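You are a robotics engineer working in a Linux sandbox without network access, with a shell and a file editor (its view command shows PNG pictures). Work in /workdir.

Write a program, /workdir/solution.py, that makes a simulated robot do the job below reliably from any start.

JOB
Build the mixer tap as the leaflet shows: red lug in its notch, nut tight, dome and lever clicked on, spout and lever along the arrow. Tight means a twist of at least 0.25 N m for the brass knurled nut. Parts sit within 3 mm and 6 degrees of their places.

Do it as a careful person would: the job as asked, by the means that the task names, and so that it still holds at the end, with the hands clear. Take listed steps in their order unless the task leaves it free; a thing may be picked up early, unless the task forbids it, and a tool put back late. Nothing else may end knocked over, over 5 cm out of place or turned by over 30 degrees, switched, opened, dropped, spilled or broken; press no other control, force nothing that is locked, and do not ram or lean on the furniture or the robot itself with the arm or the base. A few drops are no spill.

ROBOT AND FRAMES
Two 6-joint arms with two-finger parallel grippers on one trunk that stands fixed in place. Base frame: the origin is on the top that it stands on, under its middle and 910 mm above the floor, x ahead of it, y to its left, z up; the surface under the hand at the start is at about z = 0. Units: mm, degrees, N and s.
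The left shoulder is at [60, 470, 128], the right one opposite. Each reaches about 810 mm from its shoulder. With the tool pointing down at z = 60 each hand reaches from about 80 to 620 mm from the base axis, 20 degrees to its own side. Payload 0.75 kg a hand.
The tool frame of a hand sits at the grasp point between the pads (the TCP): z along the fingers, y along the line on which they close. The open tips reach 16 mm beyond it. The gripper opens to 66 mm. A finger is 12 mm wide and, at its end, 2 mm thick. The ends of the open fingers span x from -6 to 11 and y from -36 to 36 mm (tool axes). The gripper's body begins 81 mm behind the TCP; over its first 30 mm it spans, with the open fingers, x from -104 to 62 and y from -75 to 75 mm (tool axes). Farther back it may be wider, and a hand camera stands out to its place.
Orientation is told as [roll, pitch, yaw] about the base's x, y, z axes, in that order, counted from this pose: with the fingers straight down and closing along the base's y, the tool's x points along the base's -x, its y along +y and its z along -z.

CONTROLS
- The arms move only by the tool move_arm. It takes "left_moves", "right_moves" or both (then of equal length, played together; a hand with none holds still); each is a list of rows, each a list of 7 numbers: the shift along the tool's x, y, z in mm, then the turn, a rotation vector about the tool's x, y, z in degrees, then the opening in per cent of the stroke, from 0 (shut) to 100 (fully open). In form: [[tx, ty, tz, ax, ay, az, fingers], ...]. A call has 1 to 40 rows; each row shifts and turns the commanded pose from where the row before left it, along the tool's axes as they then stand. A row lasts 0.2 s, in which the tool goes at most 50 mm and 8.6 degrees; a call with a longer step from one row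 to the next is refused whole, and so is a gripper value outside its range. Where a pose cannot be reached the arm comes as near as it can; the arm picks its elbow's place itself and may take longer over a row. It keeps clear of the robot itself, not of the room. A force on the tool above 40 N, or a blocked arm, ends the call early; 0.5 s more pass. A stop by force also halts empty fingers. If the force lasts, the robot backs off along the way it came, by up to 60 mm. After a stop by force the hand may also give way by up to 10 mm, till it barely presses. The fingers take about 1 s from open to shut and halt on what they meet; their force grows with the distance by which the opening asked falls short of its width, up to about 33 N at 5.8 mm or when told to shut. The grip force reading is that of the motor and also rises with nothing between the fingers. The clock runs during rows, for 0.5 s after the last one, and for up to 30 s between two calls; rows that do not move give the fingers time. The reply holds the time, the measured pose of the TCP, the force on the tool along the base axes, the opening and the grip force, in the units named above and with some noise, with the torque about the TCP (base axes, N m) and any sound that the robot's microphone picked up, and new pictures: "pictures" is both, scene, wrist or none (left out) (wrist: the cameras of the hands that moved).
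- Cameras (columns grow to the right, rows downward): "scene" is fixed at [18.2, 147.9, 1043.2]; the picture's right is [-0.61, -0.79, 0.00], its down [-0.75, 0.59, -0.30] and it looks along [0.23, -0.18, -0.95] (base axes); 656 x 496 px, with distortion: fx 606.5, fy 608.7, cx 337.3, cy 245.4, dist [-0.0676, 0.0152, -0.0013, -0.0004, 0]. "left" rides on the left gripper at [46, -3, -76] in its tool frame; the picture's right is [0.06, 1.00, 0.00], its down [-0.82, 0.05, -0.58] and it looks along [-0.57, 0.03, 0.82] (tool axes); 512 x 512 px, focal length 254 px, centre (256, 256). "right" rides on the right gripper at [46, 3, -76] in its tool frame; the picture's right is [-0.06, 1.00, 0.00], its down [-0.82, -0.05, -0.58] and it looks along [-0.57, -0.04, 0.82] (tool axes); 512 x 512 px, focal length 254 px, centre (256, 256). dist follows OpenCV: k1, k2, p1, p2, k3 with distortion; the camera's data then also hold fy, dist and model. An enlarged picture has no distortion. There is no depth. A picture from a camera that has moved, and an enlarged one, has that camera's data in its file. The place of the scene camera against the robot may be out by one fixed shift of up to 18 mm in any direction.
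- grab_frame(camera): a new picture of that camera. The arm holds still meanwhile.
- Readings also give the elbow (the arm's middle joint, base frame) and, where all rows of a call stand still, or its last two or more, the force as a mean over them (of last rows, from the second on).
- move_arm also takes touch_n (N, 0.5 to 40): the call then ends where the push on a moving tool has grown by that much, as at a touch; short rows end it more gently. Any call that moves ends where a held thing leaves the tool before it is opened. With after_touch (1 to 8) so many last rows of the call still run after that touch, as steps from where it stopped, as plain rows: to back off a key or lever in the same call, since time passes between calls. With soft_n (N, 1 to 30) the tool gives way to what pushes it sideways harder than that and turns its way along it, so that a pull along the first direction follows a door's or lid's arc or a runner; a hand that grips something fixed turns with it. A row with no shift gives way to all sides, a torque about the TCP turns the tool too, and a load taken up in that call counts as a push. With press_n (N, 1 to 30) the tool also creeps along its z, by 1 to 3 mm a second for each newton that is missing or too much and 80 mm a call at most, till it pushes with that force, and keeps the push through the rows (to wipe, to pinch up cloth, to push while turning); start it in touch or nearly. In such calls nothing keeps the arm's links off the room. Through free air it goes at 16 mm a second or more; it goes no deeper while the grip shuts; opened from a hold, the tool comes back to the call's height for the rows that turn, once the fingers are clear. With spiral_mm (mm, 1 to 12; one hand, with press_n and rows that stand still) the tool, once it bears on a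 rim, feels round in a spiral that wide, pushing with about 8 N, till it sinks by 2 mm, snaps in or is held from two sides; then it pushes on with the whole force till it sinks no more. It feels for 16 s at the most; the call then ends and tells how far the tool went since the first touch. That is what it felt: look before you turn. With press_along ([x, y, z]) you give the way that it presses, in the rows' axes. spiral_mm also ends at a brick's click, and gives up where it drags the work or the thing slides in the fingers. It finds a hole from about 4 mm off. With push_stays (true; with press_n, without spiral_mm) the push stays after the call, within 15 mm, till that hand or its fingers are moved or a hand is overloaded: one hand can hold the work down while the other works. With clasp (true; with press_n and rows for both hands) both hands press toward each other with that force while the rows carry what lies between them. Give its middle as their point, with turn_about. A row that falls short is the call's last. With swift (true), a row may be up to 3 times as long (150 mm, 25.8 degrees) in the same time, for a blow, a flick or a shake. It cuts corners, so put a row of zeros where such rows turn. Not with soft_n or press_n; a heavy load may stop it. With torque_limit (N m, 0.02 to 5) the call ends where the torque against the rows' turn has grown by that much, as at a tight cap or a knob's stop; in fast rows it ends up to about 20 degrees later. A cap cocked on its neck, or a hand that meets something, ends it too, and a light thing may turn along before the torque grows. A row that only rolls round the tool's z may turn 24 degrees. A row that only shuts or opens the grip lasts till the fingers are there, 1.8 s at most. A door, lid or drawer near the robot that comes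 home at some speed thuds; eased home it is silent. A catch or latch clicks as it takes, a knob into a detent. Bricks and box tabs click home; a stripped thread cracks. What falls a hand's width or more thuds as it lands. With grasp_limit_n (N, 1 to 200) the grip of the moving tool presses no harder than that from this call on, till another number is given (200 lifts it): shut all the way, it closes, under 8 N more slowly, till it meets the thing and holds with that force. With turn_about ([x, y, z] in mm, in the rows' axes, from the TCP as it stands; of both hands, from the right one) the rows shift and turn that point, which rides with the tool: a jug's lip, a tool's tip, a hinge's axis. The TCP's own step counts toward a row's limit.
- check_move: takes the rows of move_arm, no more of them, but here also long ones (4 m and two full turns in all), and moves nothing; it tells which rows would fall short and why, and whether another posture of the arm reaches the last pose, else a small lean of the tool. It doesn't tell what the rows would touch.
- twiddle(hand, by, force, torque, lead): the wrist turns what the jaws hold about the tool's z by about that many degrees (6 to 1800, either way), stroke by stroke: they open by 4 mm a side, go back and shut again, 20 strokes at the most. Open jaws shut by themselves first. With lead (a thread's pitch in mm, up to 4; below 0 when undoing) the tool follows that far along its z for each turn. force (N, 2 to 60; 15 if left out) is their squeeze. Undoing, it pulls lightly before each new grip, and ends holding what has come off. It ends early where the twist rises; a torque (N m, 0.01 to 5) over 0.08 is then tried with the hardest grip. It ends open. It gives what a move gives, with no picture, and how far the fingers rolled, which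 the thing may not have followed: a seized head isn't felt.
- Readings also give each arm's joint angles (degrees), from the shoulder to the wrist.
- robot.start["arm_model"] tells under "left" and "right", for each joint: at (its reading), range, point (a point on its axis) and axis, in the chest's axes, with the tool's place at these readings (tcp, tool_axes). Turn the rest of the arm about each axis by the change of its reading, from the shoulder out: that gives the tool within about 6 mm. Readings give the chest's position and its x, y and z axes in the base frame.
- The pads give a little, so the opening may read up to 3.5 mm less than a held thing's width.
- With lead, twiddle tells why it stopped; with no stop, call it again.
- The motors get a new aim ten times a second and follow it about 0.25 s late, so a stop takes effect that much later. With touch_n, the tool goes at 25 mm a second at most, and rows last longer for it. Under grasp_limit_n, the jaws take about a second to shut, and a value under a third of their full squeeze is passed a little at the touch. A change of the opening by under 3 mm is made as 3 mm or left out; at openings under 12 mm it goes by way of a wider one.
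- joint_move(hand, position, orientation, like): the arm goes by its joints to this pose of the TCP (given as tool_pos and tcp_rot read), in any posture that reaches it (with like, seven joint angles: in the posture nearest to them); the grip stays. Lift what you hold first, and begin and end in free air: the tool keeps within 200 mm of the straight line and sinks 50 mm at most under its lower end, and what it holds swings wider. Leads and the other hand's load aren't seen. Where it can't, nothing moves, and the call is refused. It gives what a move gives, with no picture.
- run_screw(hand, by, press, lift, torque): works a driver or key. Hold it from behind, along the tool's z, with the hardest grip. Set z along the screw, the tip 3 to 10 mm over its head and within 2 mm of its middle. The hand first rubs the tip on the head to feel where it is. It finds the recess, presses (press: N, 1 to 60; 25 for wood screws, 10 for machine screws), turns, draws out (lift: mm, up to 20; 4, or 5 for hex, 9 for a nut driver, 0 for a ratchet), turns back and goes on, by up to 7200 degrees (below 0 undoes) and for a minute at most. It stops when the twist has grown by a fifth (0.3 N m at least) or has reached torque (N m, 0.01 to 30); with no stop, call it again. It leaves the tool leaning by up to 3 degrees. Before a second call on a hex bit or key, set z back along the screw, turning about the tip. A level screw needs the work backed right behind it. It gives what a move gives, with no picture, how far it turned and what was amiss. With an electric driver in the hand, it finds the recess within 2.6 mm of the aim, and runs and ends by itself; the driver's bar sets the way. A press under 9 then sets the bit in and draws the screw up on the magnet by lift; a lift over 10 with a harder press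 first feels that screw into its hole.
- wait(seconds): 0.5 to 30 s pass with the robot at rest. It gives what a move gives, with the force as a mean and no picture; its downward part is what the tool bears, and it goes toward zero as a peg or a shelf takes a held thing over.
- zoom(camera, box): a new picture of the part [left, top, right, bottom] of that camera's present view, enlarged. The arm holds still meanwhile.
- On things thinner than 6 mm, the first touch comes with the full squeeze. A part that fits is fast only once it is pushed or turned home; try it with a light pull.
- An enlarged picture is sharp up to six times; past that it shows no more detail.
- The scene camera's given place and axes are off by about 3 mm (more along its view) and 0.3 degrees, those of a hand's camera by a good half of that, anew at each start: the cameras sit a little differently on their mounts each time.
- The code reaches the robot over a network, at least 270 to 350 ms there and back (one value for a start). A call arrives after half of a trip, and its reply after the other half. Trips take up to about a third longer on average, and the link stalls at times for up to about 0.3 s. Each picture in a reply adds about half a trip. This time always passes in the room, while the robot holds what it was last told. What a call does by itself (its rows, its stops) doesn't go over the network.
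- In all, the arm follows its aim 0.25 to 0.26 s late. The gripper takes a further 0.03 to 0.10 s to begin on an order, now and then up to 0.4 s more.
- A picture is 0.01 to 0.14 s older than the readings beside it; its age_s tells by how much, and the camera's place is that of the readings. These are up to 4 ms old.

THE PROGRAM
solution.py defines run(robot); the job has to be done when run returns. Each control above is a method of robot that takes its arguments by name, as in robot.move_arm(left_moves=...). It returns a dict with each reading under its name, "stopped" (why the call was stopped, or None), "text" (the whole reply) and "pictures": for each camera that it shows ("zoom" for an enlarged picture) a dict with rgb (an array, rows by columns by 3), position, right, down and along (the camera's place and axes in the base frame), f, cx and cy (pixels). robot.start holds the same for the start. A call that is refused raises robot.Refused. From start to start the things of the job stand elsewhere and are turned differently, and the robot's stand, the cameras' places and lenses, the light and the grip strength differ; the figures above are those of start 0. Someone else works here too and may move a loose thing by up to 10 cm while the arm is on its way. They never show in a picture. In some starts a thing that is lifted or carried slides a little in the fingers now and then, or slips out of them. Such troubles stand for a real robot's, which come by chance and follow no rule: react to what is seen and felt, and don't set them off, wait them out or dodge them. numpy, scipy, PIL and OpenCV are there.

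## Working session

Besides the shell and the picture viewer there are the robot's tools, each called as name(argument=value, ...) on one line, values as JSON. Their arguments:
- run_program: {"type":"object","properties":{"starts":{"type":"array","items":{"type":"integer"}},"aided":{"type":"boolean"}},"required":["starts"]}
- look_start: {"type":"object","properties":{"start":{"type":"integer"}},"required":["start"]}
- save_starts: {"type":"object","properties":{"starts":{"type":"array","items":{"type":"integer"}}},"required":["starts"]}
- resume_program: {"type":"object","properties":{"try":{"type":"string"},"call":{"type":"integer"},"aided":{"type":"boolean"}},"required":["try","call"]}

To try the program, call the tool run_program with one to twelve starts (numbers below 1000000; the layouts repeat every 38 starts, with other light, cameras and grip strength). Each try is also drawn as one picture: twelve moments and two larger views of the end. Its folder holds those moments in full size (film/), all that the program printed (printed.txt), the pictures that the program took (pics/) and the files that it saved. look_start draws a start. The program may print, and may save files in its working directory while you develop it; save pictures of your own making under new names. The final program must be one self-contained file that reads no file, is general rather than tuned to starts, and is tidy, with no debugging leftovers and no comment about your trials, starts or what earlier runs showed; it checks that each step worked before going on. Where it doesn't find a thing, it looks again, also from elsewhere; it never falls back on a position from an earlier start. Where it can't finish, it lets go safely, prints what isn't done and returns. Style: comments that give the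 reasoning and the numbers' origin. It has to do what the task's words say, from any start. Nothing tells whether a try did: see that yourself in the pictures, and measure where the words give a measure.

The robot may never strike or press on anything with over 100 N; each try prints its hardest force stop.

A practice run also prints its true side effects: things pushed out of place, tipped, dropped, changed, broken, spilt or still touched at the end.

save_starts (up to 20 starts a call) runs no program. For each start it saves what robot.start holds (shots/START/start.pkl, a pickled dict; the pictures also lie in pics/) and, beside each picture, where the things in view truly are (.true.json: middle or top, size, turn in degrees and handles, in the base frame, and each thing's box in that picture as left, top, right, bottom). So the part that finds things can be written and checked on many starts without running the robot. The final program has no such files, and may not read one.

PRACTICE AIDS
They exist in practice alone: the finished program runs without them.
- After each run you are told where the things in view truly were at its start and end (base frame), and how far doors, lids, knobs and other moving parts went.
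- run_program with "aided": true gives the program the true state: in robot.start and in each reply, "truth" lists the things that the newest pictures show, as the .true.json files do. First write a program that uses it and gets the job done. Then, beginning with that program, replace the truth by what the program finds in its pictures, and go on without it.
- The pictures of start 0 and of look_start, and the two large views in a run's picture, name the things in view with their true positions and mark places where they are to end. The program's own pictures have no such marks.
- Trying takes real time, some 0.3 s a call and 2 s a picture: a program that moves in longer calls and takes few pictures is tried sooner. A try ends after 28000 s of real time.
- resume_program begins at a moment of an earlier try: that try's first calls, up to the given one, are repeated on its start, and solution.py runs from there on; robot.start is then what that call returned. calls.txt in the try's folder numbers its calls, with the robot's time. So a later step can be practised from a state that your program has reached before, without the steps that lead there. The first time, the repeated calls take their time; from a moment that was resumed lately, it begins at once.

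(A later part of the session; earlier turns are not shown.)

View /workdir/runs/061_start1096/film.png

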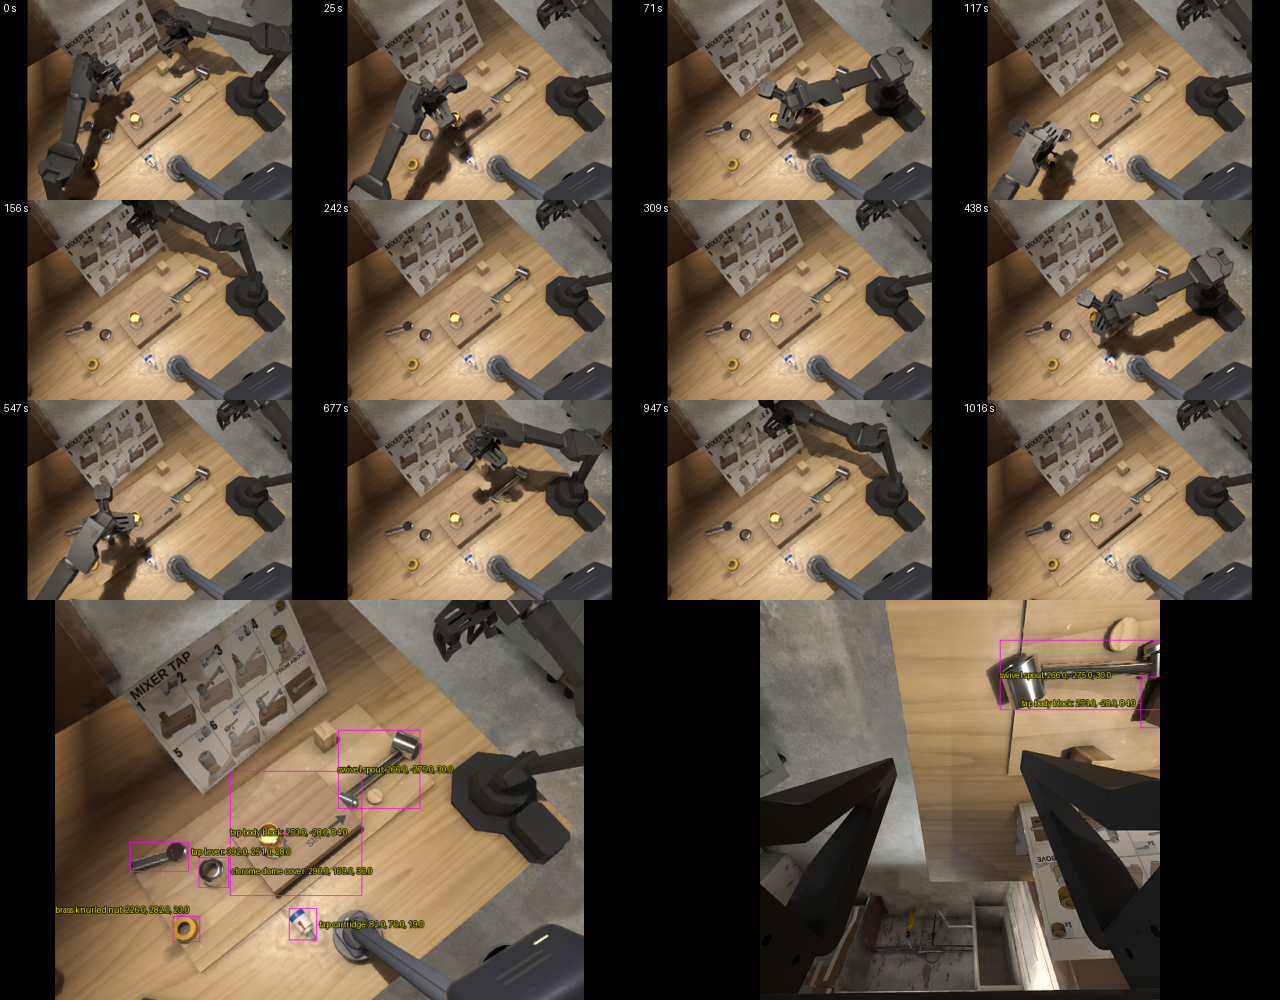

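```bash
cd /workdir; ls runs/061_start1096; ls runs/061_start1096/pics | wc -l; ls runs/061_start1096/pics | head -60; head -60 runs/061_start1096/calls.txt | cut -c1-170; cat src/f_calib.py src/j_bench.py
```

```text
calls.txt
film
film.png
pics
printed.txt
solution.py
314
000_left.json
000_left.png
000_right.json
000_right.png
000_scene.json
000_scene.png
006_left.json
006_left.png
008_left.json
008_left.png
011_left.json
011_left.png
013_left.json
013_left.png
016_left.json
016_left.png
018_left.json
018_left.png
021_left.json
021_left.png
023_left.json
023_left.png
026_left.json
026_left.png
030_right.json
030_right.png
033_right.json
033_right.png
035_right.json
035_right.png
038_right.json
038_right.png
040_right.json
040_right.png
043_right.json
043_right.png
045_right.json
045_right.png
048_right.json
048_right.png
051_right.json
051_right.png
055_zoom.json
055_zoom.png
058_zoom.json
058_zoom.png
061_zoom.json
061_zoom.png
063_zoom.json
063_zoom.png
067_zoom.json
067_zoom.png
070_zoom.json
070_zoom.png
073_zoom.json
073_zoom.png
075_zoom.json
075_zoom.png
079_zoom.json
079_zoom.png
1 5.3 s move_arm
2 8.6 s move_arm
3 12.7 s move_arm
4 13.1 s grab_frame
5 15.8 s move_arm
6 16.2 s grab_frame
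7 19.0 s move_arm
8 19.4 s grab_frame
9 22.0 s move_arm
10 22.4 s grab_frame
11 24.8 s move_arm
12 25.2 s grab_frame
13 29.5 s move_arm
14 29.8 s grab_frame
15 33.1 s move_arm
16 33.5 s grab_frame
17 37.1 s move_arm
18 37.5 s grab_frame
19 41.3 s move_arm
20 41.6 s grab_frame
21 49.6 s move_arm
22 53.7 s move_arm
23 54.1 s grab_frame
24 56.8 s move_arm
25 57.1 s grab_frame
26 60.0 s move_arm
27 60.3 s grab_frame
28 63.0 s move_arm
29 63.4 s grab_frame
30 65.9 s move_arm
31 66.2 s grab_frame
32 71.0 s move_arm
33 71.4 s grab_frame
34 74.0 s move_arm
35 74.3 s grab_frame
36 77.5 s move_arm
37 77.9 s grab_frame
38 82.7 s move_arm
39 83.1 s grab_frame
40 107.4 s move_arm
41 111.7 s move_arm
42 112.1 s zoom
43 117.0 s move_arm
44 117.4 s zoom
45 124.6 s move_arm
46 125.0 s zoom
47 129.9 s move_arm
48 130.2 s zoom
49 138.4 s move_arm
50 141.3 s move_arm
51 141.6 s zoom
52 146.6 s move_arm
53 147.0 s zoom
54 156.0 s move_arm
55 156.4 s zoom
56 160.7 s move_arm
57 161.1 s zoom
58 175.6 s move_arm
59 180.1 s move_arm
60 180.5 s zoom
# ---------------------------------------------------------------------------------------------
# Calibration
# ---------------------------------------------------------------------------------------------
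def doubt(mm, degrees, about=np.eye(4)):
    """Covariance of a shape's shift and turn, from deviations in and about the axes of a frame
    that is given in the shape's own."""
    both = np.zeros((6, 6))
    both[:3, :3] = both[3:, 3:] = about[:3, :3]
    both[:3, 3:] = np.radians(np.cross(about[:3, 3], about[:3, :3].T).T)
    return both @ np.diag(np.r_[np.ones(3) * mm, np.ones(3) * degrees] ** 2) @ both.T


def seat_camera(hand, views):
    """The camera sits some millimetres off its nominal place; the open fingers tell where. Their
    edges show against some backgrounds only, so it takes many pictures."""
    bare = [copy.copy(view) for view in views]
    for view in bare:
        view.pose, view.free = hand.nominal, np.ones_like(view.free)
    fit = fit_shape(finger_edges(STROKE), bare, np.eye(4), doubt((2.5, 1.8, 2.5), 0.12), reach=8, guesses=300)
    log(hand.name, 'seat', untwist(fit.pose), round(fit.score, 2))  #DBG
    hand.mount = inv(fit.pose) @ hand.nominal


def zero_joints(hands, sightings, block):
    """Find the joints' zero errors and the block's pose from sightings: pairs of a view and the
    block's fit in it. Gives that pose and each sighting's miss, in standard deviations."""
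    # The errors are large at the wrist only; the block may tip by 3 degrees over the board's edge.
    spread = np.r_[[50, 50, 4, 2.5, 2.5, 20], np.tile([0.7, 0.5, 0.5, 3, 3, 3], 2)]
    seen = [(view, inv(view.pose) @ fit.pose,
             np.linalg.inv(np.linalg.cholesky(fit.cov + doubt((0.4, 0.4, 0.5), (0.25, 0.25, 0.15)))))
            for view, fit in sightings]

    def misses(p):
        back, zeros = inv(block @ twist(p[:6])), dict(zip(hands, p[6:].reshape(2, 6)))
        return np.concatenate([p / spread] + [
            whiten @ untwist(back @ view.hand.links.tool(view.q + zeros[view.hand]) @ view.hand.mount @ pose)
            for view, pose, whiten in seen])

    p = least_squares(misses, np.zeros(len(spread)), loss="soft_l1", f_scale=2.0).x
    for hand, zero in zip(hands, p[6:].reshape(2, 6)):
        hand.zero = zero
    return block @ twist(p[:6]), np.sqrt((misses(p)[len(p):].reshape(-1, 6) ** 2).mean(1))


def aimed(hand, target, distance, azimuth, slant, row=120):
    """Tool pose from which the camera sees the target in this row of its picture. The line of
    sight is slant degrees off straight down; the fingers lie toward the azimuth."""
    sight = turn(Z, azimuth) @ turn(Y, -slant)
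    camera = sight @ turn(Y, -np.degrees(np.arctan((256 - row) / 254))) @ frame_zx((0, 0, 0), -Z, Y)
    camera[:3, 3] = target + distance * sight[:3, 2]
    return camera @ inv(hand.mount)


# ---------------------------------------------------------------------------------------------
# Getting about, and looking
# ---------------------------------------------------------------------------------------------
# Places on the left half of the top that a survey looks down on; each picture spans some
# 700 by 350 mm. The right hand takes their mirror images.
SURVEY = ((200, 390), (350, 300), (180, 190), (330, 90), (230, 0))
WIDER_SURVEY = ((250, 600), (450, 480), (450, 220), (270, 260), (60, 250), (380, 0), (120, 60))
FLOORS = (0, BOARD_TOP, BLOCK_TOP)  # what a part may fall onto
FOUND = 0.28  # right fits find 35 to 75 per cent of the edges, wrong ones under 25
# Two thirds of the merit that a part has in close views: chrome mirrors its surroundings, and a
# plain round thing fits other round things in part.
RECOGNISED = {"spout": 0.2, "cartridge": 0.32, "nut": 0.42, "dome": 0.4, "lever": 0.35}


class Bench:
    """Moves the hands through the room, and keeps what is known of it up to date."""

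    def __init__(self, robot):
        self.robot = robot
        self.hands = [Hand(robot, "left"), Hand(robot, "right")]
        self.room = Room(self.hands)
        self.poses = self.room.poses
        self.seated = {}  # the parts on the tap, and their poses in the block's axes
        self.troubles = 0  # after each one, close looks are taken from other sides

    def travel(self, hand, q):
        path = None if hand.links.margin(q) < 0 else self.room.route(hand, q)
        if path is None:
            raise Trouble(f"the {hand.name} arm finds no clear way")
        if path:
            hand.follow(path)

    def parked(self, hand):
        return np.abs(hand.joints - hand.park).max() < 10

    def park(self, hand):
        if not self.parked(hand):
            self.travel(hand, hand.park)

    def go(self, hand, pose):
        self.park(self.hands[hand is self.hands[0]])
        self.travel(hand, None if pose is None else hand.links.solve(pose))

    def viewpoint(self, hand, points, distance, azimuth, slant, solids=(), taken=None):
        """Cost and pose of the best view near the wished one. The solids should not hide the
        points, and the line of sight should be 35 degrees from that of a pose already taken."""
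        reach = Reach(self.room, hand, margin=20)
        target = (points.min(0) + points.max(0)) / 2
        best = np.inf, None
        for wish, turned, slanted, farther in sorted(
                ((turned / 40) ** 2 + ((slanted - slant) / 15) ** 2 + farther / 40, turned, slanted, farther)
                for turned in range(-160, 181, 20) for slanted in range(0, 57, 8) for farther in (0, 50, 110)):
            if wish > min(best[0], 30):
                break
            pose = aimed(hand, target, distance + farther, azimuth + turned, slanted)
            cost = wish + reach.cost([pose])
            if cost < best[0]:
                eye = carry(pose, hand.mount[:3, 3])
                cost += 12 * hidden_by(solids, points, eye).mean()
                if taken is not None:
                    cost += max(35 - angle_between(eye - target, carry(taken, hand.mount[:3, 3]) - target), 0) / 2
                best = min(best, (cost, pose), key=lambda found: found[0])
        return best

    def survey(self, hand, places):
        """Pictures from high above these places."""
        views = []
        for x, y in places:
            pose = self.viewpoint(hand, np.array([[x, y, 0.0]]), 390, -90 * hand.side, 0)[1]
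            if pose is not None:
                self.go(hand, pose)
                views.append(hand.look())
        return views

    def close_views(self, points, distance, but, slant=24):
        """Two enlarged pictures of the points, from either side of the arm that sees them best.
        but names the things that the points belong to."""
        def wishes(hand):
            outward = bearing(points.mean(0) - hand.links.shoulder) + (0, 0, 35, -35, 70, -70)[self.troubles % 6]
            solids = self.room.solids(but)
            first = self.viewpoint(hand, points, distance, outward - 45, slant, solids)
            return first, self.viewpoint(hand, points, distance, outward + 45, slant, solids, first[1])

        # A hand that is at work already spares the swap of arms.
        hand, spots = min(((hand, wishes(hand)) for hand in self.hands), key=lambda option: sum(
            min(cost, 60) for cost, _ in option[1]) + 5 * self.parked(option[0]))
        views = []
        for _, pose in spots:
            if pose is not None:
                self.go(hand, pose)
                views.append(hand.look(points, 14))
        return views

    # -- the block ------------------------------------------------------------------------------
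    def set_block(self, pose):
        self.poses["block"] = pose
        self.poses.update({name: pose @ seat for name, seat in self.seated.items()})

    def tap(self, but=None):
        """The shapes of the block and of what is on it, in its axes."""
        return SHAPES["block"] + [shape for name, seat in self.seated.items() if name != but
                                  for shape in placed(SHAPES[name], seat)]

    def spot_block(self, views):
        """Finds the block in a survey. Each picture is fitted by itself, which allows for an
        arm whose errors are not yet known. Gives whether it is there."""
        best = FOUND, None
        for pose in Ground(views, (-20, -420), (560, 420)).peaks("block", [BLOCK_TOP - 36.5], FIXTURES, 3):
            fits = [fit_shape(self.tap(), [view], pose, doubt(8, 4, inv(pose) @ view.pose), reach=16,
                              step=4, guesses=60, slack=0.6) for view in best_views(views, pose[:3, 3], 3)]
            score = sum(fit.score * fit.seen for fit in fits) / (sum(fit.seen for fit in fits) + 300)
            best = max(best, (score, pose), key=lambda found: found[0])
        log('spot block', best[0], best[1] is not None and untwist(best[1]))  #DBG
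        if best[1] is not None:
            self.set_block(best[1])
        return best[1] is not None

    def find_block(self, hand):
        """Surveys until the block is found. Gives the pictures."""
        other = self.hands[hand is self.hands[0]]
        views = []
        for hand, places in itertools.product((hand, other), (SURVEY, WIDER_SURVEY)):
            fresh = self.survey(hand, [(x, y * hand.side) for x, y in places])
            views += fresh
            if self.spot_block(fresh):
                return views
        raise Trouble("the block is not to be seen")

    def sight_block(self, hand, earlier):
        """Pictures of the block from four sides, each with the block's fit in it."""
        block = self.poses["block"]
        target = carry(block, [(30, 0, 20)])
        outward = bearing(target[0] - hand.links.shoulder)
        views = []
        for aside, slant in ((-60, 24), (0, 28), (70, 24), (140, 0)):
            self.go(hand, self.viewpoint(hand, target, 290, outward + aside, slant)[1])
            views.append(hand.look())
        seat_camera(hand, [view for view in earlier + views if view.hand is hand])
        sightings = []
        for view in views:
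            view.pose = hand.links.tool(view.q + hand.zero) @ hand.mount
            cov = doubt(10, 4, inv(block) @ view.pose)
            fit = max((fit_shape(self.tap(), [view], start, cov, reach=reach, step=4, guesses=200)
                       for start, reach in ((block, 45), (block, 20), *((f.pose, 15) for _, f in sightings[-1:]))),
                      key=lambda fit: fit.score)
            fit = fit_shape(self.tap(), [view], fit.pose, cov, reach=3)
            log(' block', fit.score, untwist(inv(block) @ fit.pose))  #DBG
            if fit.score > 0.2:
                sightings.append((view, fit))
        return views, sightings

    def calibrate(self):
        """Finds the block, and by it each arm's errors. Gives all the pictures taken meanwhile."""
        views = [hand.view(self.robot.start["pictures"][hand.name]) for hand in self.hands]
        for hand in self.hands:
            self.park(hand)
        sightings = []
        for hand in self.hands:
            own = []
            for _ in range(3):
                views += self.find_block(hand)
                more, own = self.sight_block(hand, views)
                views += more
                if len(own) >= 3:
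                    break
            sightings += own
        block, misses = zero_joints(self.hands, sightings, self.poses["block"])
        block, misses = zero_joints(self.hands, [s for s, miss in zip(sightings, misses) if miss < 6], block)
        log('calibrated', untwist(block), misses, self.hands[0].zero, self.hands[1].zero)  #DBG
        self.set_block(block)
        for view in views:
            view.pose = view.hand.links.tool(view.q + view.hand.zero) @ view.hand.mount
        dump(views, block)  #DBG
        return views

    # -- loose things ---------------------------------------------------------------------------
    def map_room(self, views):
        """Notes where all loose things are. The plainest come first, so that their edges are not
        taken for those of the others. What isn't found now is searched for when it is needed."""
        facing = [fit for fit in Ground(views, (300, -450), (800, 450)).candidates("leaflet", [5], FIXTURES, 5)
                  if fit.pose[0, 0] > 0]
        if facing:
            pose = max(facing, key=lambda fit: fit.score).pose
            self.poses["leaflet's room"] = leaflet_centred(views, shift(*pose[:2, 3]) @ turn(Z, yaw(pose)))
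        low, high = (0, -540), (580, 540)
        for name in ("spout", "nut", "dome", "cartridge", "lever"):
            self.confirm(name, views, low, high, (0, BOARD_TOP))
        if "spout" in self.poses and tilt(self.poses["spout"]) < 15:
            self.poses["post"] = self.poses["spout"] @ shift(NOZZLE)  # it bears the nozzle
        else:
            posts = self.candidates("post", views, low, high, [BOARD_TOP], 8)
            log('post', [(round(f.merit, 2), f.pose[:3, 3].round()) for f in posts[:3]])  #DBG
            if posts and posts[0].merit > 0.25:
                self.poses["post"] = posts[0].pose

    def candidates(self, name, views, low, high, floors, count=3):
        """Likely fits between two corners, with the leaflet and the parts already known masked."""
        known = [shape for other in (*GRIPS, "leaflet's room") if other != name and other in self.poses
                 for shape in placed(SHAPES[other], self.poses[other])]
        ground = Ground([view.without(known) for view in views], low, high)
        return ground.candidates(name, floors, self.room.solids([name, "post"]), count)

    def confirm(self, name, views, low, high, floors, strict=1.0):
        """Looks closely at the likeliest places between two corners until the part is recognised.
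        Gives whether it was."""
        fits = self.candidates(name, views, low, high, floors)
        for _ in range(4):
            if not fits:
                break
            place = middle_of(name, fits[0].pose)
            near = [np.linalg.norm(middle_of(name, fit.pose) - place) < 45 for fit in fits]
            if self.inspect(name, [fit.pose for fit in itertools.compress(fits, near)][:3], strict):
                return True
            fits = [fit for fit, done in zip(fits, near) if not done]
        return False

    def inspect(self, name, poses, strict=1.0):
        """Looks closely where the part may lie, and notes its pose if it does. Gives whether."""
        self.poses[name] = poses[0]
        points = np.vstack([carry(pose, SKINS[name]) for pose in poses])
        views = self.close_views(points, 280 if name == "spout" else 215, [name])
        fit = recognise(name, views, poses, self.room.solids([name, "post"]))
        log('inspect', name, fit.merit, fit.score, round(fit.seen), 'mid', middle_of(name, fit.pose).round(), 'tilt', round(tilt(fit.pose)), 'yaw', round(yaw(fit.pose)))  #DBG
        [keep('insp ' + name, view, [(name, fit.pose)]) for view in views]  #DBG
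        self.poses[name] = fit.pose
        if fit.merit < strict * RECOGNISED[name] or not self.borne(name):
            del self.poses[name]
        return name in self.poses

    def borne(self, name):
        """Whether a part can rest where it seems to be, give or take a good 10 mm. The leaflet's drawings
        and the corners of the board fit a part at times, but in the air or inside the top."""
        points = carry(self.poses[name], SKINS[name])
        bearers = self.room.solids([name, "leaflet's room"])
        lowest = points[:, 2].min()
        return lowest > -12 and (lowest < BOARD_TOP + 14 or clear_of(bearers, points).min() < 12)

    def search_near(self, name, place):
        hand = min(self.hands, key=lambda hand: np.linalg.norm(place - hand.links.shoulder))
        views = self.survey(hand, [(place + 100 * heading(a))[:2] for a in range(0, 360, 72)])
        return self.confirm(name, views, place[:2] - 230, place[:2] + 230, FLOORS)

    def search_all(self, name):
        views = []
        for places, strict in ((SURVEY, 1.0), (WIDER_SURVEY, 0.75)):
            self.troubles += 1
            for hand in sorted(self.hands, key=self.parked):
                views += self.survey(hand, [(x, y * hand.side) for x, y in places])
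            if self.confirm(name, views, (-80, -700), (700, 700), FLOORS, strict):
                return
        raise Lost(f"the {name} is nowhere to be seen")
```

```bash
cd /workdir; cat dev/build.sh; dev/build.sh; cat src/i_search.py; cat dev/hooks.py
```

```text
#!/bin/bash
# usage: build.sh [extra files] -> solution.py (development build, with hooks)
cd /workdir; (for f in src/[a-y]_*.py dev/hooks.py "$@"; do cat $f; echo; done) > solution.py; python3 -m py_compile solution.py
# ---------------------------------------------------------------------------------------------
# Searching the top: all pictures are laid onto level planes, where a thing's edges coincide
# at their true height while shadows and things at other heights blur
# ---------------------------------------------------------------------------------------------
CELL, LEVEL = 2.5, 6.0
UPRIGHT, OVER, SIDE, FLANK = np.eye(4), turn(X, 180), turn(X, 90), turn(X, -90)
# How each thing may lie, and the steps in which its heading is tried (some 4 mm at its far end).
STANCES = {
    "block": [(UPRIGHT, 3)], "leaflet": [(UPRIGHT, 2)], "post": [(UPRIGHT, 10)],
    "spout": [(UPRIGHT, 4), (SIDE @ turn(Z, -4), 4), (FLANK @ turn(Z, 4), 4)],
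    "cartridge": [(UPRIGHT, 360), (SIDE, 12)],
    "nut": [(UPRIGHT, 360), (OVER, 360), (SIDE, 15)],
    "dome": [(UPRIGHT, 360), (OVER, 360), (SIDE, 12)],
    "lever": [(UPRIGHT, 8), (OVER @ turn(Y, 7), 8), (SIDE @ turn(Z, -8), 8), (FLANK @ turn(Z, 8), 8)],
}


def middle_of(name, pose):
    return carry(pose, (SKINS[name].min(0) + SKINS[name].max(0)) / 2)


def resting(name, stance, floor):
    """The thing in this stance on a level floor, its middle over the origin."""
    x, y, _ = middle_of(name, stance)
    return shift(-x, -y, floor - carry(stance, SKINS[name])[:, 2].min()) @ stance


class Ground:
    """The edges of many views over a patch of the top, between two corners."""

    def __init__(self, views, low, high):
        self.views, self.low = views, np.array(low, float)
        axes = [np.arange(a, b, CELL) for a, b in zip(low, high)]
        self.cells = np.stack(np.meshgrid(*axes, [0.0], indexing="ij"), -1)[:, :, 0]
        self.logs = [cv2.GaussianBlur(np.log(view.rgb.astype(np.float32) + 25), (0, 0), 0.7)
                     for view in views]
        self.levels = {}

    def level(self, k):
        """Evidence of an edge (per cent) in each of 8 directions, at the k-th height. Directions are
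        averaged as doubled angles, in which those that disagree cancel. Steep views count most."""
        if k not in self.levels:
            points = self.cells + k * LEVEL * Z
            total, cover = 0, 0.3
            for view, image in zip(self.views, self.logs):
                pixels = view.project(points)
                weight = cv2.erode(view.shows(pixels).astype(np.uint8), np.ones((5, 5))) * np.maximum(
                    unit(view.pose[:3, 3] - points)[..., 2], 0).astype(np.float32) ** 4
                flat = sample(image, pixels)
                gx, gy = (cv2.Sobel(flat, -1, j, 1 - j, scale=0.25) for j in (0, 1))
                xx, yy, xy = (cv2.transform(g, np.full((1, 3), 1 / 3)) for g in (gx * gx, gy * gy, gx * gy))
                total = total + weight * (xx - yy + 2j * xy) / (xx + yy + 0.12 ** 2)
                cover = cover + weight
            self.levels[k] = [np.pad(np.round(100 * np.real(total / cover * np.exp(-1j * np.pi * d / 4))), 110)
                              .astype(np.int8) for d in range(8)]
        return self.levels[k]

    def match(self, name, pose, headings):
        """For each cell the best score of the thing's edges, as seen from above, and its heading.
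        The edges are grouped by direction and by end, and the groups' roots are averaged: one
        strong line is then worth little unless the rest shows as well."""
        points, tangents, weights, _ = seen_edges(placed(SHAPES[name], pose), 2000 * Z, 3.0)
        normals = bearing(tangents.T) + 90
        kinds = np.round(normals / 45) % 4 + 4 * (points[:, np.ptp(points[:, :2], axis=0).argmax()] > 0)
        groups = [np.cumsum(weights * (kinds == kind) * (np.abs(tangents[:, 2]) < 0.7)) for kind in range(8)]
        groups = [np.searchsorted(sums, (np.arange(12) + 0.5) * sums[-1] / 12) for sums in groups if sums[-1] > 3]
        rows, columns = self.cells.shape[:2]
        best, best_heading = np.full((2, rows, columns), -1, np.float32)
        for angle in headings:
            spots = np.round(carry(turn(Z, angle), points) / [CELL, CELL, LEVEL]).astype(int) + [110, 110, 0]
            directions = np.round((normals + angle) / 22.5).astype(int) % 8
            score = 0
            for group in groups:
                part = np.zeros((rows, columns), np.int16)
                for (i, j, k), d in zip(spots[group], directions[group]):
                    part += self.level(k)[d][i:i + rows, j:j + columns]
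                score = score + np.sqrt(np.clip(part / np.float32(1200), 0, 0.5))
            best_heading[score > best] = angle
            best = np.maximum(best, score)
        return (best / len(groups)) ** 2, best_heading

    def peaks(self, name, floors, solids, count):
        """Likely poses: the best few of each stance, floor and half turn that are clear of the
        solids. The half turns are kept apart because a long thing looks much alike either way."""
        for (stance, step), floor in itertools.product(STANCES[name], floors):
            pose = resting(name, stance, floor)
            clear = clear_of(solids, self.cells + middle_of(name, pose)) > 8
            for first in range(-90, 270, max(step, 180)):
                score, angles = self.match(name, pose, range(first, first + 180, step))
                score *= clear & (score >= cv2.dilate(score, np.ones((13, 13))))
                for at in zip(*np.unravel_index(np.argsort(-score, None)[:count], score.shape)):
                    if score[at] > 0.05:
                        yield frame(self.cells[at]) @ turn(Z, angles[at]) @ pose

    def candidates(self, name, floors, solids, count=3):
        """The likely poses, each fitted to the seven pictures that show it best; best fit first."""
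        fits = []
        for pose in self.peaks(name, floors, solids, count):
            middle = middle_of(name, pose)
            views = best_views(self.views, middle, 7)
            fit = fit_shape(SHAPES[name], views, pose, doubt(5, (12, 12, 8), inv(pose) @ frame(middle)),
                            reach=9, step=3, others=solids, slack=1.1)
            if clear_of(solids, carry(fit.pose, SKINS[name])).min() > -9:
                fits.append(fit)
        return sorted(fits, key=lambda fit: -fit.merit)


def best_views(views, point, count):
    """Those that show the point from nearest and steepest."""
    views = [view for view in views if view.shows(view.project(point))]
    return sorted(views, key=lambda view: ((view.pose[:3, 3] - point) ** 2).sum()
                  / max(view.pose[2, 3] - point[2], 1))[:count]


def redness(views, points, solids):
    """For each row of points, how strongly red the visible ones look: 0 to 1."""
    total, count = 0, 1.0
    for view in views:
        pixels = view.project(points)
        shown = view.shows(pixels) & ~hidden_by(solids, points.reshape(-1, 3), view.pose[:3, 3]).reshape(
            points.shape[:-1])
        colour = np.log(sample(view.rgb, pixels) + 25.0)
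        # Red over green, in the logarithm, counts from 0.3 on: wood has 0.2.
        total = total + (shown * np.clip((colour[..., 0] - colour[..., 1] - 0.3) / 0.3, 0, 1)).sum(-1)
        count = count + shown.sum(-1)
    return total / count


def lug_turned(views, pose, solids):
    """The cartridge's pose turned about its axis to where its lug and stripe look reddest, and
    how red that is."""
    marks = [(0, -21.2, 24.5), (0, -19.5, 28), (0, -18.2, 31), (0, -18.2, 36), (0, -16, 40.6), (0, -14, 40.6)]
    turns = [pose @ turn(Z, a) for a in range(0, 360, 3)]
    solids = solids + placed(SHAPES["cartridge"][:3], pose)
    red = redness(views, np.array([carry(turned, marks) for turned in turns]), solids)
    red = sum(np.roll(red, k) for k in range(-2, 3)) / 5
    return turns[np.argmax(red)], red.max()


def leaflet_centred(views, pose):
    """The leaflet's grid also fits a column off. Its ends settle that: the paper is bluer than the
    top beside it, so the pose slides to where the colour steps most at both ends, 210 mm out."""
    along = np.arange(-400.0, 401, 5)
    sheet = pose @ SHEET
    points = carry(sheet, [[(0, y, z) for y in along] for z in range(10, 130, 6)])
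    total, count = 0, 1e-6
    for view in views:
        pixels = view.project(points)
        colour = np.log(sample(view.rgb, pixels) + 5.0)
        weight = view.shows(pixels) * np.maximum(unit(points - view.pose[:3, 3]) @ sheet[:3, 0], 0)
        weight *= carry(inv(view.pose), points)[..., 2] > 20
        total, count = total + (weight * (colour[..., 2] - colour[..., 0])).sum(0), count + weight.sum(0)
    blue = total / count

    def step(offset):
        return sum(blue[np.abs(out - 190) < 19].mean() - blue[np.abs(out - 230) < 19].mean()
                   for out in (along - offset, offset - along))

    return pose @ shift(y=max(range(-130, 131, 5), key=step))


def recognise(name, views, poses, solids):
    """The best fit in close views, from these poses. Each is also tried overturned, tipped
    as over the board's edge, and toppled. The cartridge is first fitted by its round portions alone."""
    shapes = SHAPES[name][:2] if name == "cartridge" else SHAPES[name]
    own = frame(middle_of(name, np.eye(4)))
    tips = [np.eye(4)] + [turn(heading(a), 22) for a in range(0, 360, 60) if name != "spout"]
    fits = []
    topples = [(poses[0], turn(heading(a), 90)) for a in range(0, 180, 30) if name not in ("spout", "lever")]
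    for (pose, tip), flip in itertools.product([*itertools.product(poses, tips), *topples], (UPRIGHT, OVER)):
        middle = frame(middle_of(name, pose))
        start = middle @ tip @ inv(middle) @ pose @ own @ flip @ inv(own)
        fits.append(fit_shape(shapes, views, start, doubt(6, 9, own), reach=11, step=3,
                              others=solids, guesses=40, slack=0.4))
    # A survey may have a long part some way along its own tube or blade.
    for pose, along in itertools.product(poses, (-20, 0, 20) if name in ("spout", "lever") else ()):
        fits.append(fit_shape(shapes, views, pose @ shift(along), doubt(14, 9, own), reach=28, step=3,
                              others=solids, guesses=200, slack=0.4))
    # The cartridge's barrel fits either way up, but it cannot stand on its stem.
    best = max(fits, key=lambda fit: fit.merit * (name != "cartridge" or tilt(fit.pose) < 135))
    log('  recognise', name, [(round(float(f.score), 2), int(tilt(f.pose))) for f in sorted(fits, key=lambda f: -f.score)[:9]])  #DBG
    pose = best.pose
    if name == "cartridge":
        pose, red = lug_turned(views, pose, solids)
        log('  red', red)  #DBG
        if red < 0.15:  # the lug lies underneath
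            best.pose = pose @ turn(Z, bearing(-pose[2, :2]) + 90)
            return best
    fit = fit_shape(SHAPES[name], views, pose, doubt(2, 4, own), reach=3, others=solids, slack=0.4)
    fit.merit = max(fit.merit, best.merit)
    return fit
import pickle,os,time,traceback
np.set_printoptions(precision=2,suppress=True,linewidth=190)
LOG=open('log.txt','w')
def log(*a): print(*[round(float(x),2) if isinstance(x,(float,np.floating)) else x for x in a],file=LOG,flush=True)
NAMES={'tap body block':'block','tap cartridge':'cartridge','swivel spout':'spout','brass knurled nut':'nut','chrome dome cover':'dome','tap lever':'lever','tap leaflet':'leaflet','tap parts board':'board'}
def truth(r): return {NAMES.get(t['name'],t['name']):t for t in r.get('truth',[])}
def tab(view): return {'rgb':view.rgb,'f':view.f,'cx':view.centre[0],'cy':view.centre[1],'pose':view.pose,'free':np.packbits(view.free)}
PICS=open('pics.pkl','wb')
def keep(tag,v,items): pickle.dump((tag,tab(v),[(n,p) for n,p in items]),PICS);PICS.flush()
def extra(r): return [l for l in r['text'].split('\n') if l and not any(l.startswith(k) for k in('time_s','stops so','stopped in','left_','right_','chest','left joints','right joints'))]
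def txt(h):
    r=h.reply
    return f"t={r['time_s']} gap={h.gap} F={h.force.round(1)} T={h.torque}"
def heard(h):
    if h.reply['stopped'] or extra(h.reply): log('    !!',txt(h),h.reply['stopped'],extra(h.reply))
def guess(name,t):
    c=np.array(t['centre']);P=frame(c)@turn(Z,t['yaw'])
    if name=='block': return [frame((*c[:2],BLOCK_TOP))@turn(Z,t['yaw'])@shift(-60)]
    if name=='leaflet': return [frame((*c[:2],0))@turn(Z,t['yaw']+90)@shift(-96.5)]
    off={'cartridge':(0,1.5,-33),'nut':(0,0,-14),'dome':(0,0,-27),'lever':(-38,0,-19),'spout':(-86,0,-58)}[name]
    if t['tilt']>60: return [P@turn(X,a)@shift(*off) for a in(90,-90)]
    return [P@shift(*off)]
def dump(V,B):
    pickle.dump(([dict(tab(v),tag='survey',hand=v.hand.name,q=v.q,raw=v.pose) for v in V],B,{}),open('survey2.pkl','wb'))
```

run_program(starts=[1096])

```text
start 1096: the program ran to its end; ended at 1031 s after 385 calls; force stops 1, the hardest at 41 N; side effects: none; picture: runs/062_start1096/film.png
truly, at the start (base frame, mm): tap body block middle [253.0, -28.0, 84.0], turned -88.0 degrees; tap cartridge middle [82.0, 76.0, 19.0], turned 92.0 degrees; swivel spout middle [266.0, -275.0, 30.0], turned 117.0 degrees; brass knurled nut middle [226.0, 282.0, 23.0], turned -178.0 degrees; chrome dome cover middle [290.0, 169.0, 36.0], turned -88.0 degrees; tap lever middle [392.0, 251.0, 28.0], turned 75.0 degrees; tap parts board middle [293.0, -26.0, 40.0], turned -88.0 degrees; tap leaflet middle [598.0, -102.0, 133.0], turned -83.0 degrees
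truly, at the end (base frame, mm): tap body block middle [255.0, -29.0, 84.0], turned -88.0 degrees; tap cartridge middle [251.0, 30.0, 164.0], turned -91.0 degrees; swivel spout middle [255.0, -55.0, 133.0], turned -88.0 degrees; brass knurled nut middle [252.0, 31.0, 161.0], turned -151.0 degrees; chrome dome cover middle [252.0, 31.0, 157.0], turned -96.0 degrees; tap lever middle [255.0, -8.0, 205.0], turned -86.0 degrees
The nut is tight at 0.53 N m.
The tap is built.
```

```bash
cd /workdir; cat dev/lg.sh; grep -n "inspect\|recognise\|post\|calibrated\|spot block\|!!" runs/062_start1096/log.txt | cut -c1-220 | head -50; sed -n 56,140p runs/061_start1096/calls.txt | tr '\n' ';' | cut -c1-2500; cat dev/mont.py | head -30; cat dev/showp.py | head -40
```

```text
#!/bin/bash
# lg.sh START [from-pattern] : condensed log of last run
d=$(ls -d /workdir/runs/*_start$1 | tail -1)
sed -n "/${2:-.}/,\$p" $d/log.txt | grep -v -E '^  turned|^   step|^  File|^    [a-z^~]|^Traceback|^$|^ +\^' | sed -E 's/np.float64\(([^)]*)\)/\1/g; s/ +/ /g; s/; the commanded pose is now the measured one//' | cut -c1-${W:-170}
1:spot block 0.41 [271.23  29.67  66.     0.     0.   -84.  ]
7:spot block 0.46 [248.14  37.42  66.    -0.    -0.   -93.  ]
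13:calibrated [251.38  29.59  64.45   0.43  -0.06 -88.36] [1.32 0.78 1.44 1.89 1.04 2.15 1.82 1.7 ] [-2.56  0.19 -0.2   6.65  1.93 -0.47] [ 0.87  0.36 -0.01 -3.51  0.62 -1.07]
14:  recognise spout [(0.49, 89), (0.49, 89), (0.49, 89), (0.49, 89), (0.49, 89), (0.49, 89), (0.49, 89), (0.49, 89), (0.49, 89)]
15:inspect spout 0.37 0.5 1126 mid [ 265. -279.   29.] tilt 89 yaw 117
16:  recognise nut [(0.65, 1), (0.65, 1), (0.65, 1), (0.65, 1), (0.65, 1), (0.65, 1), (0.65, 1), (0.65, 1), (0.65, 1)]
17:inspect nut 0.66 0.66 999 mid [222. 282.  23.] tilt 1 yaw -90
18:  recognise dome [(0.74, 0), (0.74, 0), (0.74, 0), (0.74, 0), (0.74, 0), (0.74, 0), (0.46, 5), (0.45, 5), (0.37, 179)]
19:inspect dome 0.75 0.75 643 mid [288. 168.  36.] tilt 1 yaw -90
20:  recognise cartridge [(0.6, 89), (0.6, 89), (0.6, 89), (0.6, 89), (0.6, 89), (0.6, 89), (0.6, 89), (0.6, 89), (0.6, 89)]
22:inspect cartridge 0.6 0.59 796 mid [81. 73. 19.] tilt 89 yaw 91
23:  recognise lever [(0.66, 1), (0.66, 1), (0.66, 1), (0.66, 1), (0.66, 1), (0.66, 1), (0.66, 1), (0.66, 1), (0.66, 1)]
24:inspect lever 0.63 0.65 1057 mid [389. 250.  27.] tilt 2 yaw 74
25:post [(np.float64(0.43), array([ 407., -226.,    9.])), (np.float64(0.43), array([ 407., -226.,    9.])), (np.float64(0.16), array([ 378., -227.,    9.]))]
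38:    !! t=277.8 gap=20.3 F=[ 0.4 -2.4  1. ] T=[0.08 0.05 0.01] stopped in row 5 (right hand): it sank and bears again, or is held from two sides; the commanded pose is now the measured one ['the right tool went since t
51:    !! t=348.1 gap=52.9 F=[0.3 2.6 2.2] T=[-0.7   0.21 -0.02] stopped in row 5 (right hand): it sank and bears again, or is held from two sides; the commanded pose is now the measured one ['the right tool went since t
58:    !! t=356.2 gap=52.9 F=[-0.   0.7 13.9] T=[-0.94  0.11  0.  ] None ['heard: snap']
72:  recognise cartridge [(0.67, 104), (0.42, 72), (0.42, 72), (0.34, 100), (0.34, 103), (0.33, 100), (0.33, 99), (0.31, 98), (0.27, 81)]
74:inspect cartridge 0.67 0.67 761 mid [109. 153.  19.] tilt 105 yaw 87
98:    !! t=531.4 gap=46.1 F=[-0.9  1.8  7. ] T=[-0.04  0.    0.01] stopped in row 5 (left hand): it sank and bears again, or is held from two sides; the commanded pose is now the measured one ['the left tool went since 
101:    !! t=550.5 gap=46.1 F=[-1.7  2.7  7.6] T=[-0.01  0.1   0.03] None ['the left tool went since the first touch: [0.2, -0.1, 0.0]']
115:    !! t=605.5 gap=46.1 F=[ 0.7 -1.   6.7] T=[-0.13  0.12 -0.02] stopped in row 5 (left hand): it sank and bears again, or is held from two sides; the commanded pose is now the measured one ['the left tool went since
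118:    !! t=624.4 gap=46.1 F=[-0.2 -0.4  6.6] T=[-0.31  0.51 -0.2 ] None ['the left tool went since the first touch: [0.0, 0.0, -0.2]']
150:    !! t=825.0 gap=46.1 F=[-1.2  1.6  0.8] T=[-0.18 -0.31 -0.16] stopped in row 24 (left hand): the torque grew by the amount asked; the commanded pose is now the measured one []
178:    !! t=886.6 gap=53.3 F=[-2.2  4.  25.7] T=[ 0.21  0.35 -0.09] None ['heard: snap']
212:    !! t=967.2 gap=44.0 F=[0.  1.8 0.8] T=[-0.05  0.16 -0.01] stopped in row 2 (left hand): the force on the tool passed its limit at 41 N (the readings are from after the stop); the commanded pose is now the measure
230:    !! t=1006.6 gap=19.6 F=[-1.4  2.9 31.2] T=[ 0.3   0.48 -0.06] None ['heard: snap']
56 160.7 s move_arm;57 161.1 s zoom;58 175.6 s move_arm;59 180.1 s move_arm;60 180.5 s zoom;61 185.5 s move_arm;62 185.8 s zoom;63 194.4 s move_arm;64 194.7 s zoom;65 199.6 s move_arm;66 200.0 s zoom;67 206.8 s move_arm;68 210.5 s move_arm;69 210.8 s zoom;70 215.1 s move_arm;71 215.5 s zoom;72 224.7 s move_arm;73 225.1 s zoom;74 230.5 s move_arm;75 230.9 s zoom;76 241.5 s move_arm;77 246.0 s move_arm;78 246.4 s zoom;79 251.3 s move_arm;80 251.6 s zoom;81 259.6 s move_arm;82 259.9 s zoom;83 264.8 s move_arm;84 265.2 s zoom;85 271.8 s move_arm;86 277.3 s move_arm;87 277.8 s zoom;88 282.6 s move_arm;89 283.0 s zoom;90 291.6 s move_arm;91 292.0 s zoom;92 296.3 s move_arm;93 296.7 s zoom;94 308.8 s move_arm;95 313.1 s move_arm;96 313.4 s zoom;97 318.3 s move_arm;98 318.7 s zoom;99 325.5 s move_arm;100 325.9 s zoom;101 330.8 s move_arm;102 331.2 s zoom;103 337.0 s move_arm;104 342.5 s move_arm;105 342.9 s zoom;106 347.2 s move_arm;107 347.5 s zoom;108 356.1 s move_arm;109 356.5 s zoom;110 360.8 s move_arm;111 361.2 s zoom;112 375.5 s move_arm;113 378.7 s move_arm;114 379.1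 s zoom;115 385.9 s move_arm;116 386.3 s zoom;117 393.7 s move_arm;118 397.1 s move_arm;119 397.6 s zoom;120 401.5 s move_arm;121 401.9 s zoom;122 411.7 s move_arm;123 412.1 s zoom;124 415.6 s move_arm;125 416.0 s zoom;126 421.4 s move_arm;127 421.8 s zoom;128 426.1 s move_arm;129 426.5 s zoom;130 438.3 s move_arm;131 438.7 s zoom;132 442.4 s move_arm;133 442.7 s zoom;134 453.2 s move_arm;135 453.5 s zoom;136 458.4 s move_arm;137 458.8 s zoom;138 461.0 s move_arm;139 463.3 s move_arm;140 469.0 s move_arm;
import sys
from PIL import Image, ImageDraw
def mont(files,out,cols=3,size=None):
    ims=[Image.open(f).convert('RGB') for f in files]
    if size: ims=[i.resize((size,int(size*i.height/i.width)),Image.LANCZOS) for i in ims]
    w=max(i.width for i in ims);h=max(i.height for i in ims)
    W=Image.new('RGB',(w*min(cols,len(ims)),h*((len(ims)+cols-1)//cols)))
    for k,(i,f) in enumerate(zip(ims,files)):
        ImageDraw.Draw(i).text((3,3),f.split('/')[-1],fill=(0,255,0))
        W.paste(i,(w*(k%cols),h*(k//cols)))
    W.save(out)
if __name__=='__main__':
    mont(sys.argv[4:],sys.argv[1],int(sys.argv[2]),int(sys.argv[3]) or None)
exec(open('/workdir/dev/dv.py').read())
def untab(d):
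    v=View(d,d['pose']);v.free=np.unpackbits(d['free'])[:v.rgb.shape[0]*v.rgb.shape[1]].reshape(v.rgb.shape[:2]);return v
def loadp(r):
    if not str(r).count('_'): r=lastrun(r)
    elif not r.startswith('/'): r='/workdir/runs/'+r
    P=[]
    with open(r+'/pics.pkl','rb') as f:
        try:
            while True:
                x=pickle.load(f);P+=x if isinstance(x,list) else [x]
        except EOFError: pass
    return P
if __name__=='__main__':
    P=loadp(sys.argv[1])
    if len(sys.argv)==2: print([(i,p[0]) for i,p in enumerate(P)]);sys.exit()
    idx=[]
    for a in sys.argv[2].split(','):
        if a[0].isalpha(): idx+=[i for i,p in enumerate(P) if a in p[0]]
        elif '-' in a[1:]: idx+=range(int(a.split('-')[0]),min(int(a.split('-')[1])+1,len(P)))
        else: idx.append(int(a)%len(P))
    sz=int(sys.argv[3]) if len(sys.argv)>3 else 400
    ims=[]
    for i in idx:
        im=cv2.resize(overlay(untab(P[i][1]),[(SHAPES[n],T) for n,T in P[i][2]],1,.6),(sz,sz),interpolation=cv2.INTER_AREA);cv2.putText(im,f'{i} {P[i][0]}',(3,14),0,.5,(0,255,0),1);ims.append(im)
    grid(ims,1600//sz,'p')
```

```bash
cd /workdir; P=runs/061_start1096/pics; python3 dev/mont.py v/f1096.png 6 260 $(ls $P/*zoom.png | head -30); cat dev/dv.py; sed -n 195,232p runs/062_start1096/log.txt | cut -c1-250
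```

```text
import sys,json,pickle,glob,time
for _f in sorted(glob.glob('/workdir/src/[a-y]_*.py')): exec(compile(open(_f).read(),_f,'exec'))
from PIL import Image
np.set_printoptions(precision=2,suppress=True,linewidth=170)
def loadpic(f):
    p=json.load(open(f[:-4]+'.json'))
    for k in('position','right','down','along'): p[k]=np.array(p[k])
    p['rgb']=np.array(Image.open(f).convert('RGB')); return p
def overlay(view,items,s=1,step=1.0,gamma=.75,text=None,crop=None):
    im=(255*(view.rgb/255.)**gamma).astype(np.uint8)
    im=cv2.resize(im,None,fx=s,fy=s,interpolation=cv2.INTER_CUBIC)
    cols=[(0,255,0),(255,0,255),(0,255,255),(255,255,0),(255,0,0),(80,80,255)]
    allu=[]
    for k,(sh,T) in enumerate(items):
        P,D,w,_=seen_edges(sh,carry(inv(T),view.pose[:3,3]),step)
        u=view.project(carry(T,P));u=u[view.shows(u)]*s;allu.append(u)
        for x,y in u.astype(int): im[y,x]=cols[k%6]
    if crop is not None and len(np.vstack(allu)):
        u=np.vstack(allu);c=(u.min(0)+u.max(0))/2;h=int(max(u.max(0)-u.min(0))/2+20)
        im=np.pad(im,((h,h),(h,h),(0,0)))[int(c[1]):int(c[1])+2*h,int(c[0]):int(c[0])+2*h]
        im=cv2.resize(im,(crop,crop),interpolation=cv2.INTER_AREA)
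    im=np.ascontiguousarray(im)
    if text: cv2.putText(im,text,(3,14),0,.5,(0,255,0),1)
    return im
def grid(ims,cols,out):
    h=max(i.shape[0] for i in ims);w=max(i.shape[1] for i in ims)
    W=np.zeros((h*((len(ims)+cols-1)//cols),w*min(cols,len(ims)),3),np.uint8)
    for k,i in enumerate(ims): W[h*(k//cols):h*(k//cols)+i.shape[0],w*(k%cols):w*(k%cols)+i.shape[1]]=i
    Image.fromarray(W).save('/workdir/v/'+out+'.png')
def start_truth(s):
    T={}
    for c in ('scene','left','right'):
        for t in json.load(open(f'/workdir/shots/{s%38}/pics/000_{c}.true.json'))['things']: T[t['name']]=t
    return T
def lastrun(s): return sorted(glob.glob(f'/workdir/runs/*_start{s}'))[-1]
  press 10 {} [  0.44  -0.13 119.85   0.63  -2.17   0.17] t=947.0 gap=43.8 F=[ 1.7 -3.5  9.9] T=[0.21 0.41 0.  ]
  click 10 [  0.44  -0.13 119.85   0.63  -2.17   0.17] t=947.0 gap=43.8 F=[ 1.7 -3.5  9.9] T=[0.21 0.41 0.  ]
  press 14 {} [  0.52  -0.14 119.64   0.97  -2.78   0.19] t=949.1 gap=43.8 F=[ 1.5 -2.5 13. ] T=[ 0.22  0.44 -0.02]
  click 14 [  0.52  -0.14 119.64   0.97  -2.78   0.19] t=949.1 gap=43.8 F=[ 1.5 -2.5 13. ] T=[ 0.22  0.44 -0.02]
  press 18 {} [  0.55  -0.08 119.47   1.2   -3.46   0.32] t=951.2 gap=43.8 F=[ 0.8 -0.7 16.6] T=[ 0.25  0.42 -0.02]
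  click 18 [  0.55  -0.08 119.47   1.2   -3.46   0.32] t=951.2 gap=43.8 F=[ 0.8 -0.7 16.6] T=[ 0.25  0.42 -0.02]
  press 22 {} [  0.66   0.03 119.17   1.53  -4.16   0.47] t=953.3 gap=44.0 F=[ 0.4  0.9 21.6] T=[ 0.24  0.37 -0.06]
  click 22 [  0.66   0.03 119.17   1.53  -4.16   0.47] t=953.3 gap=44.0 F=[ 0.4  0.9 21.6] T=[ 0.24  0.37 -0.06]
  press 26 {} [  0.81   0.06 119.06   1.62  -4.59   0.56] t=955.4 gap=44.0 F=[-0.8  2.9 26.3] T=[ 0.23  0.28 -0.04]
  click 26 [  0.81   0.06 119.06   1.62  -4.59   0.56] t=955.4 gap=44.0 F=[-0.8  2.9 26.3] T=[ 0.23  0.28 -0.04]
  press 30 {} [  1.26   0.14 117.11   1.8   -5.06   0.59] t=957.5 gap=44.0 F=[-0.8  2.3 29.3] T=[ 0.25  0.37 -0.02]
  click 30 [  1.26   0.14 117.11   1.8   -5.06   0.59] t=957.5 gap=44.0 F=[-0.8  2.3 29.3] T=[ 0.25  0.37 -0.02]
  click 34 [  1.29   0.17 116.99   1.87  -5.18   0.62] t=959.2 gap=44.0 F=[-1.8  3.6 33. ] T=[ 0.34  0.47 -0.03]
  click 38 [  1.39   0.17 116.99   1.87  -5.18   0.62] t=960.9 gap=44.0 F=[-1.3  4.1 34.5] T=[ 0.46  0.65 -0.05]
  click 42 [  1.54   0.18 117.11   1.87  -5.6    0.69] t=962.6 gap=44.0 F=[-0.2  2.2 37.2] T=[ 0.55  0.93 -0.05]
  click 46 [  1.56   0.21 117.09   1.94  -5.7    0.82] t=964.3 gap=44.0 F=[-0.1  2.8 38.4] T=[ 0.61  1.01 -0.08]
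  click 50 [  1.6    0.21 117.2    1.91  -5.8    0.84] t=965.9 gap=44.0 F=[ 0.1  2.4 39.3] T=[ 0.63  1.02 -0.1 ]
    !! t=967.2 gap=44.0 F=[0.  1.8 0.8] T=[-0.05  0.16 -0.01] stopped in row 2 (left hand): the force on the tool passed its limit at 41 N (the readings are from after the stop); the commanded pose is now the measured one []
  press 1 {} [  1.73   0.44 117.18   1.99  -5.91   0.96] t=969.6 gap=44.0 F=[-0.   0.5  2.2] T=[ 0.18  0.32 -0.02]
 block 0.39 2352 1 top moved [-0.37  1.14  0.81] [0.27 0.33 0.24]
check lever 0.48 [(0.42, 436), (0.55, 313), (0.53, 55), (0.55, 55)] [  0.68   0.28 119.17  -0.16  -0.73   0.49]
stroke lever 0 56.07 ('left', 'lean', np.float64(8.0), 'arc', 0)
 refit lever 0.61 378 0 [ 0.35  0.02 -0.08  0.25 -0.04  0.77]
 shut lever t=991.7 gap=19.6 F=[ 2.  -4.5  1.8] T=[ 0.04  0.03 -0.03]
  press 6 {} [  1.69   0.58 118.14   0.53  -1.68   1.31] t=994.2 gap=19.6 F=[ 1.4 -3.9  7.1] T=[0.11 0.18 0.  ]
  press 10 {} [  1.32   0.37 119.04   0.26  -1.43   1.39] t=996.3 gap=19.6 F=[ 1.3 -3.  10.3] T=[0.11 0.15 0.01]
  click 10 [  1.32   0.37 119.04   0.26  -1.43   1.39] t=996.3 gap=19.6 F=[ 1.3 -3.  10.3] T=[0.11 0.15 0.01]
  press 14 {} [  1.61   0.47 119.14   0.59  -2.28   1.48] t=998.3 gap=19.6 F=[ 0.9 -2.  13.7] T=[ 0.18  0.21 -0.03]
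  click 14 [  1.61   0.47 119.14   0.59  -2.28   1.48] t=998.3 gap=19.6 F=[ 0.9 -2.  13.7] T=[ 0.18  0.21 -0.03]
  press 18 {} [  2.03   0.66 118.85   0.89  -3.01   1.66] t=1000.4 gap=19.6 F=[ 0.3 -0.6 18.3] T=[ 0.21  0.23 -0.08]
  click 18 [  2.03   0.66 118.85   0.89  -3.01   1.66] t=1000.4 gap=19.6 F=[ 0.3 -0.6 18.3] T=[ 0.21  0.23 -0.08]
  press 22 {} [  2.34   0.74 118.92   1.05  -3.58   1.77] t=1002.5 gap=19.6 F=[-0.5  1.3 23.9] T=[0.26 0.39 0.  ]
  click 22 [  2.34   0.74 118.92   1.05  -3.58   1.77] t=1002.5 gap=19.6 F=[-0.5  1.3 23.9] T=[0.26 0.39 0.  ]
  press 26 {} [  2.49   0.75 118.89   1.16  -3.95   1.94] t=1004.6 gap=19.6 F=[-0.9  2.3 27.7] T=[ 0.25  0.4  -0.03]
  click 26 [  2.49   0.75 118.89   1.16  -3.95   1.94] t=1004.6 gap=19.6 F=[-0.9  2.3 27.7] T=[ 0.25  0.4  -0.03]
    !! t=1006.6 gap=19.6 F=[-1.4  2.9 31.2] T=[ 0.3   0.48 -0.06] None ['heard: snap']
  press 30 {} [  2.39   0.28 117.93   1.38  -4.4    1.99] t=1006.6 gap=19.6 F=[-1.4  2.9 31.2] T=[ 0.3   0.48 -0.06]
  click 30 [  2.39   0.28 117.93   1.38  -4.4    1.99] t=1006.6 gap=19.6 F=[-1.4  2.9 31.2] T=[ 0.3   0.48 -0.06]
```

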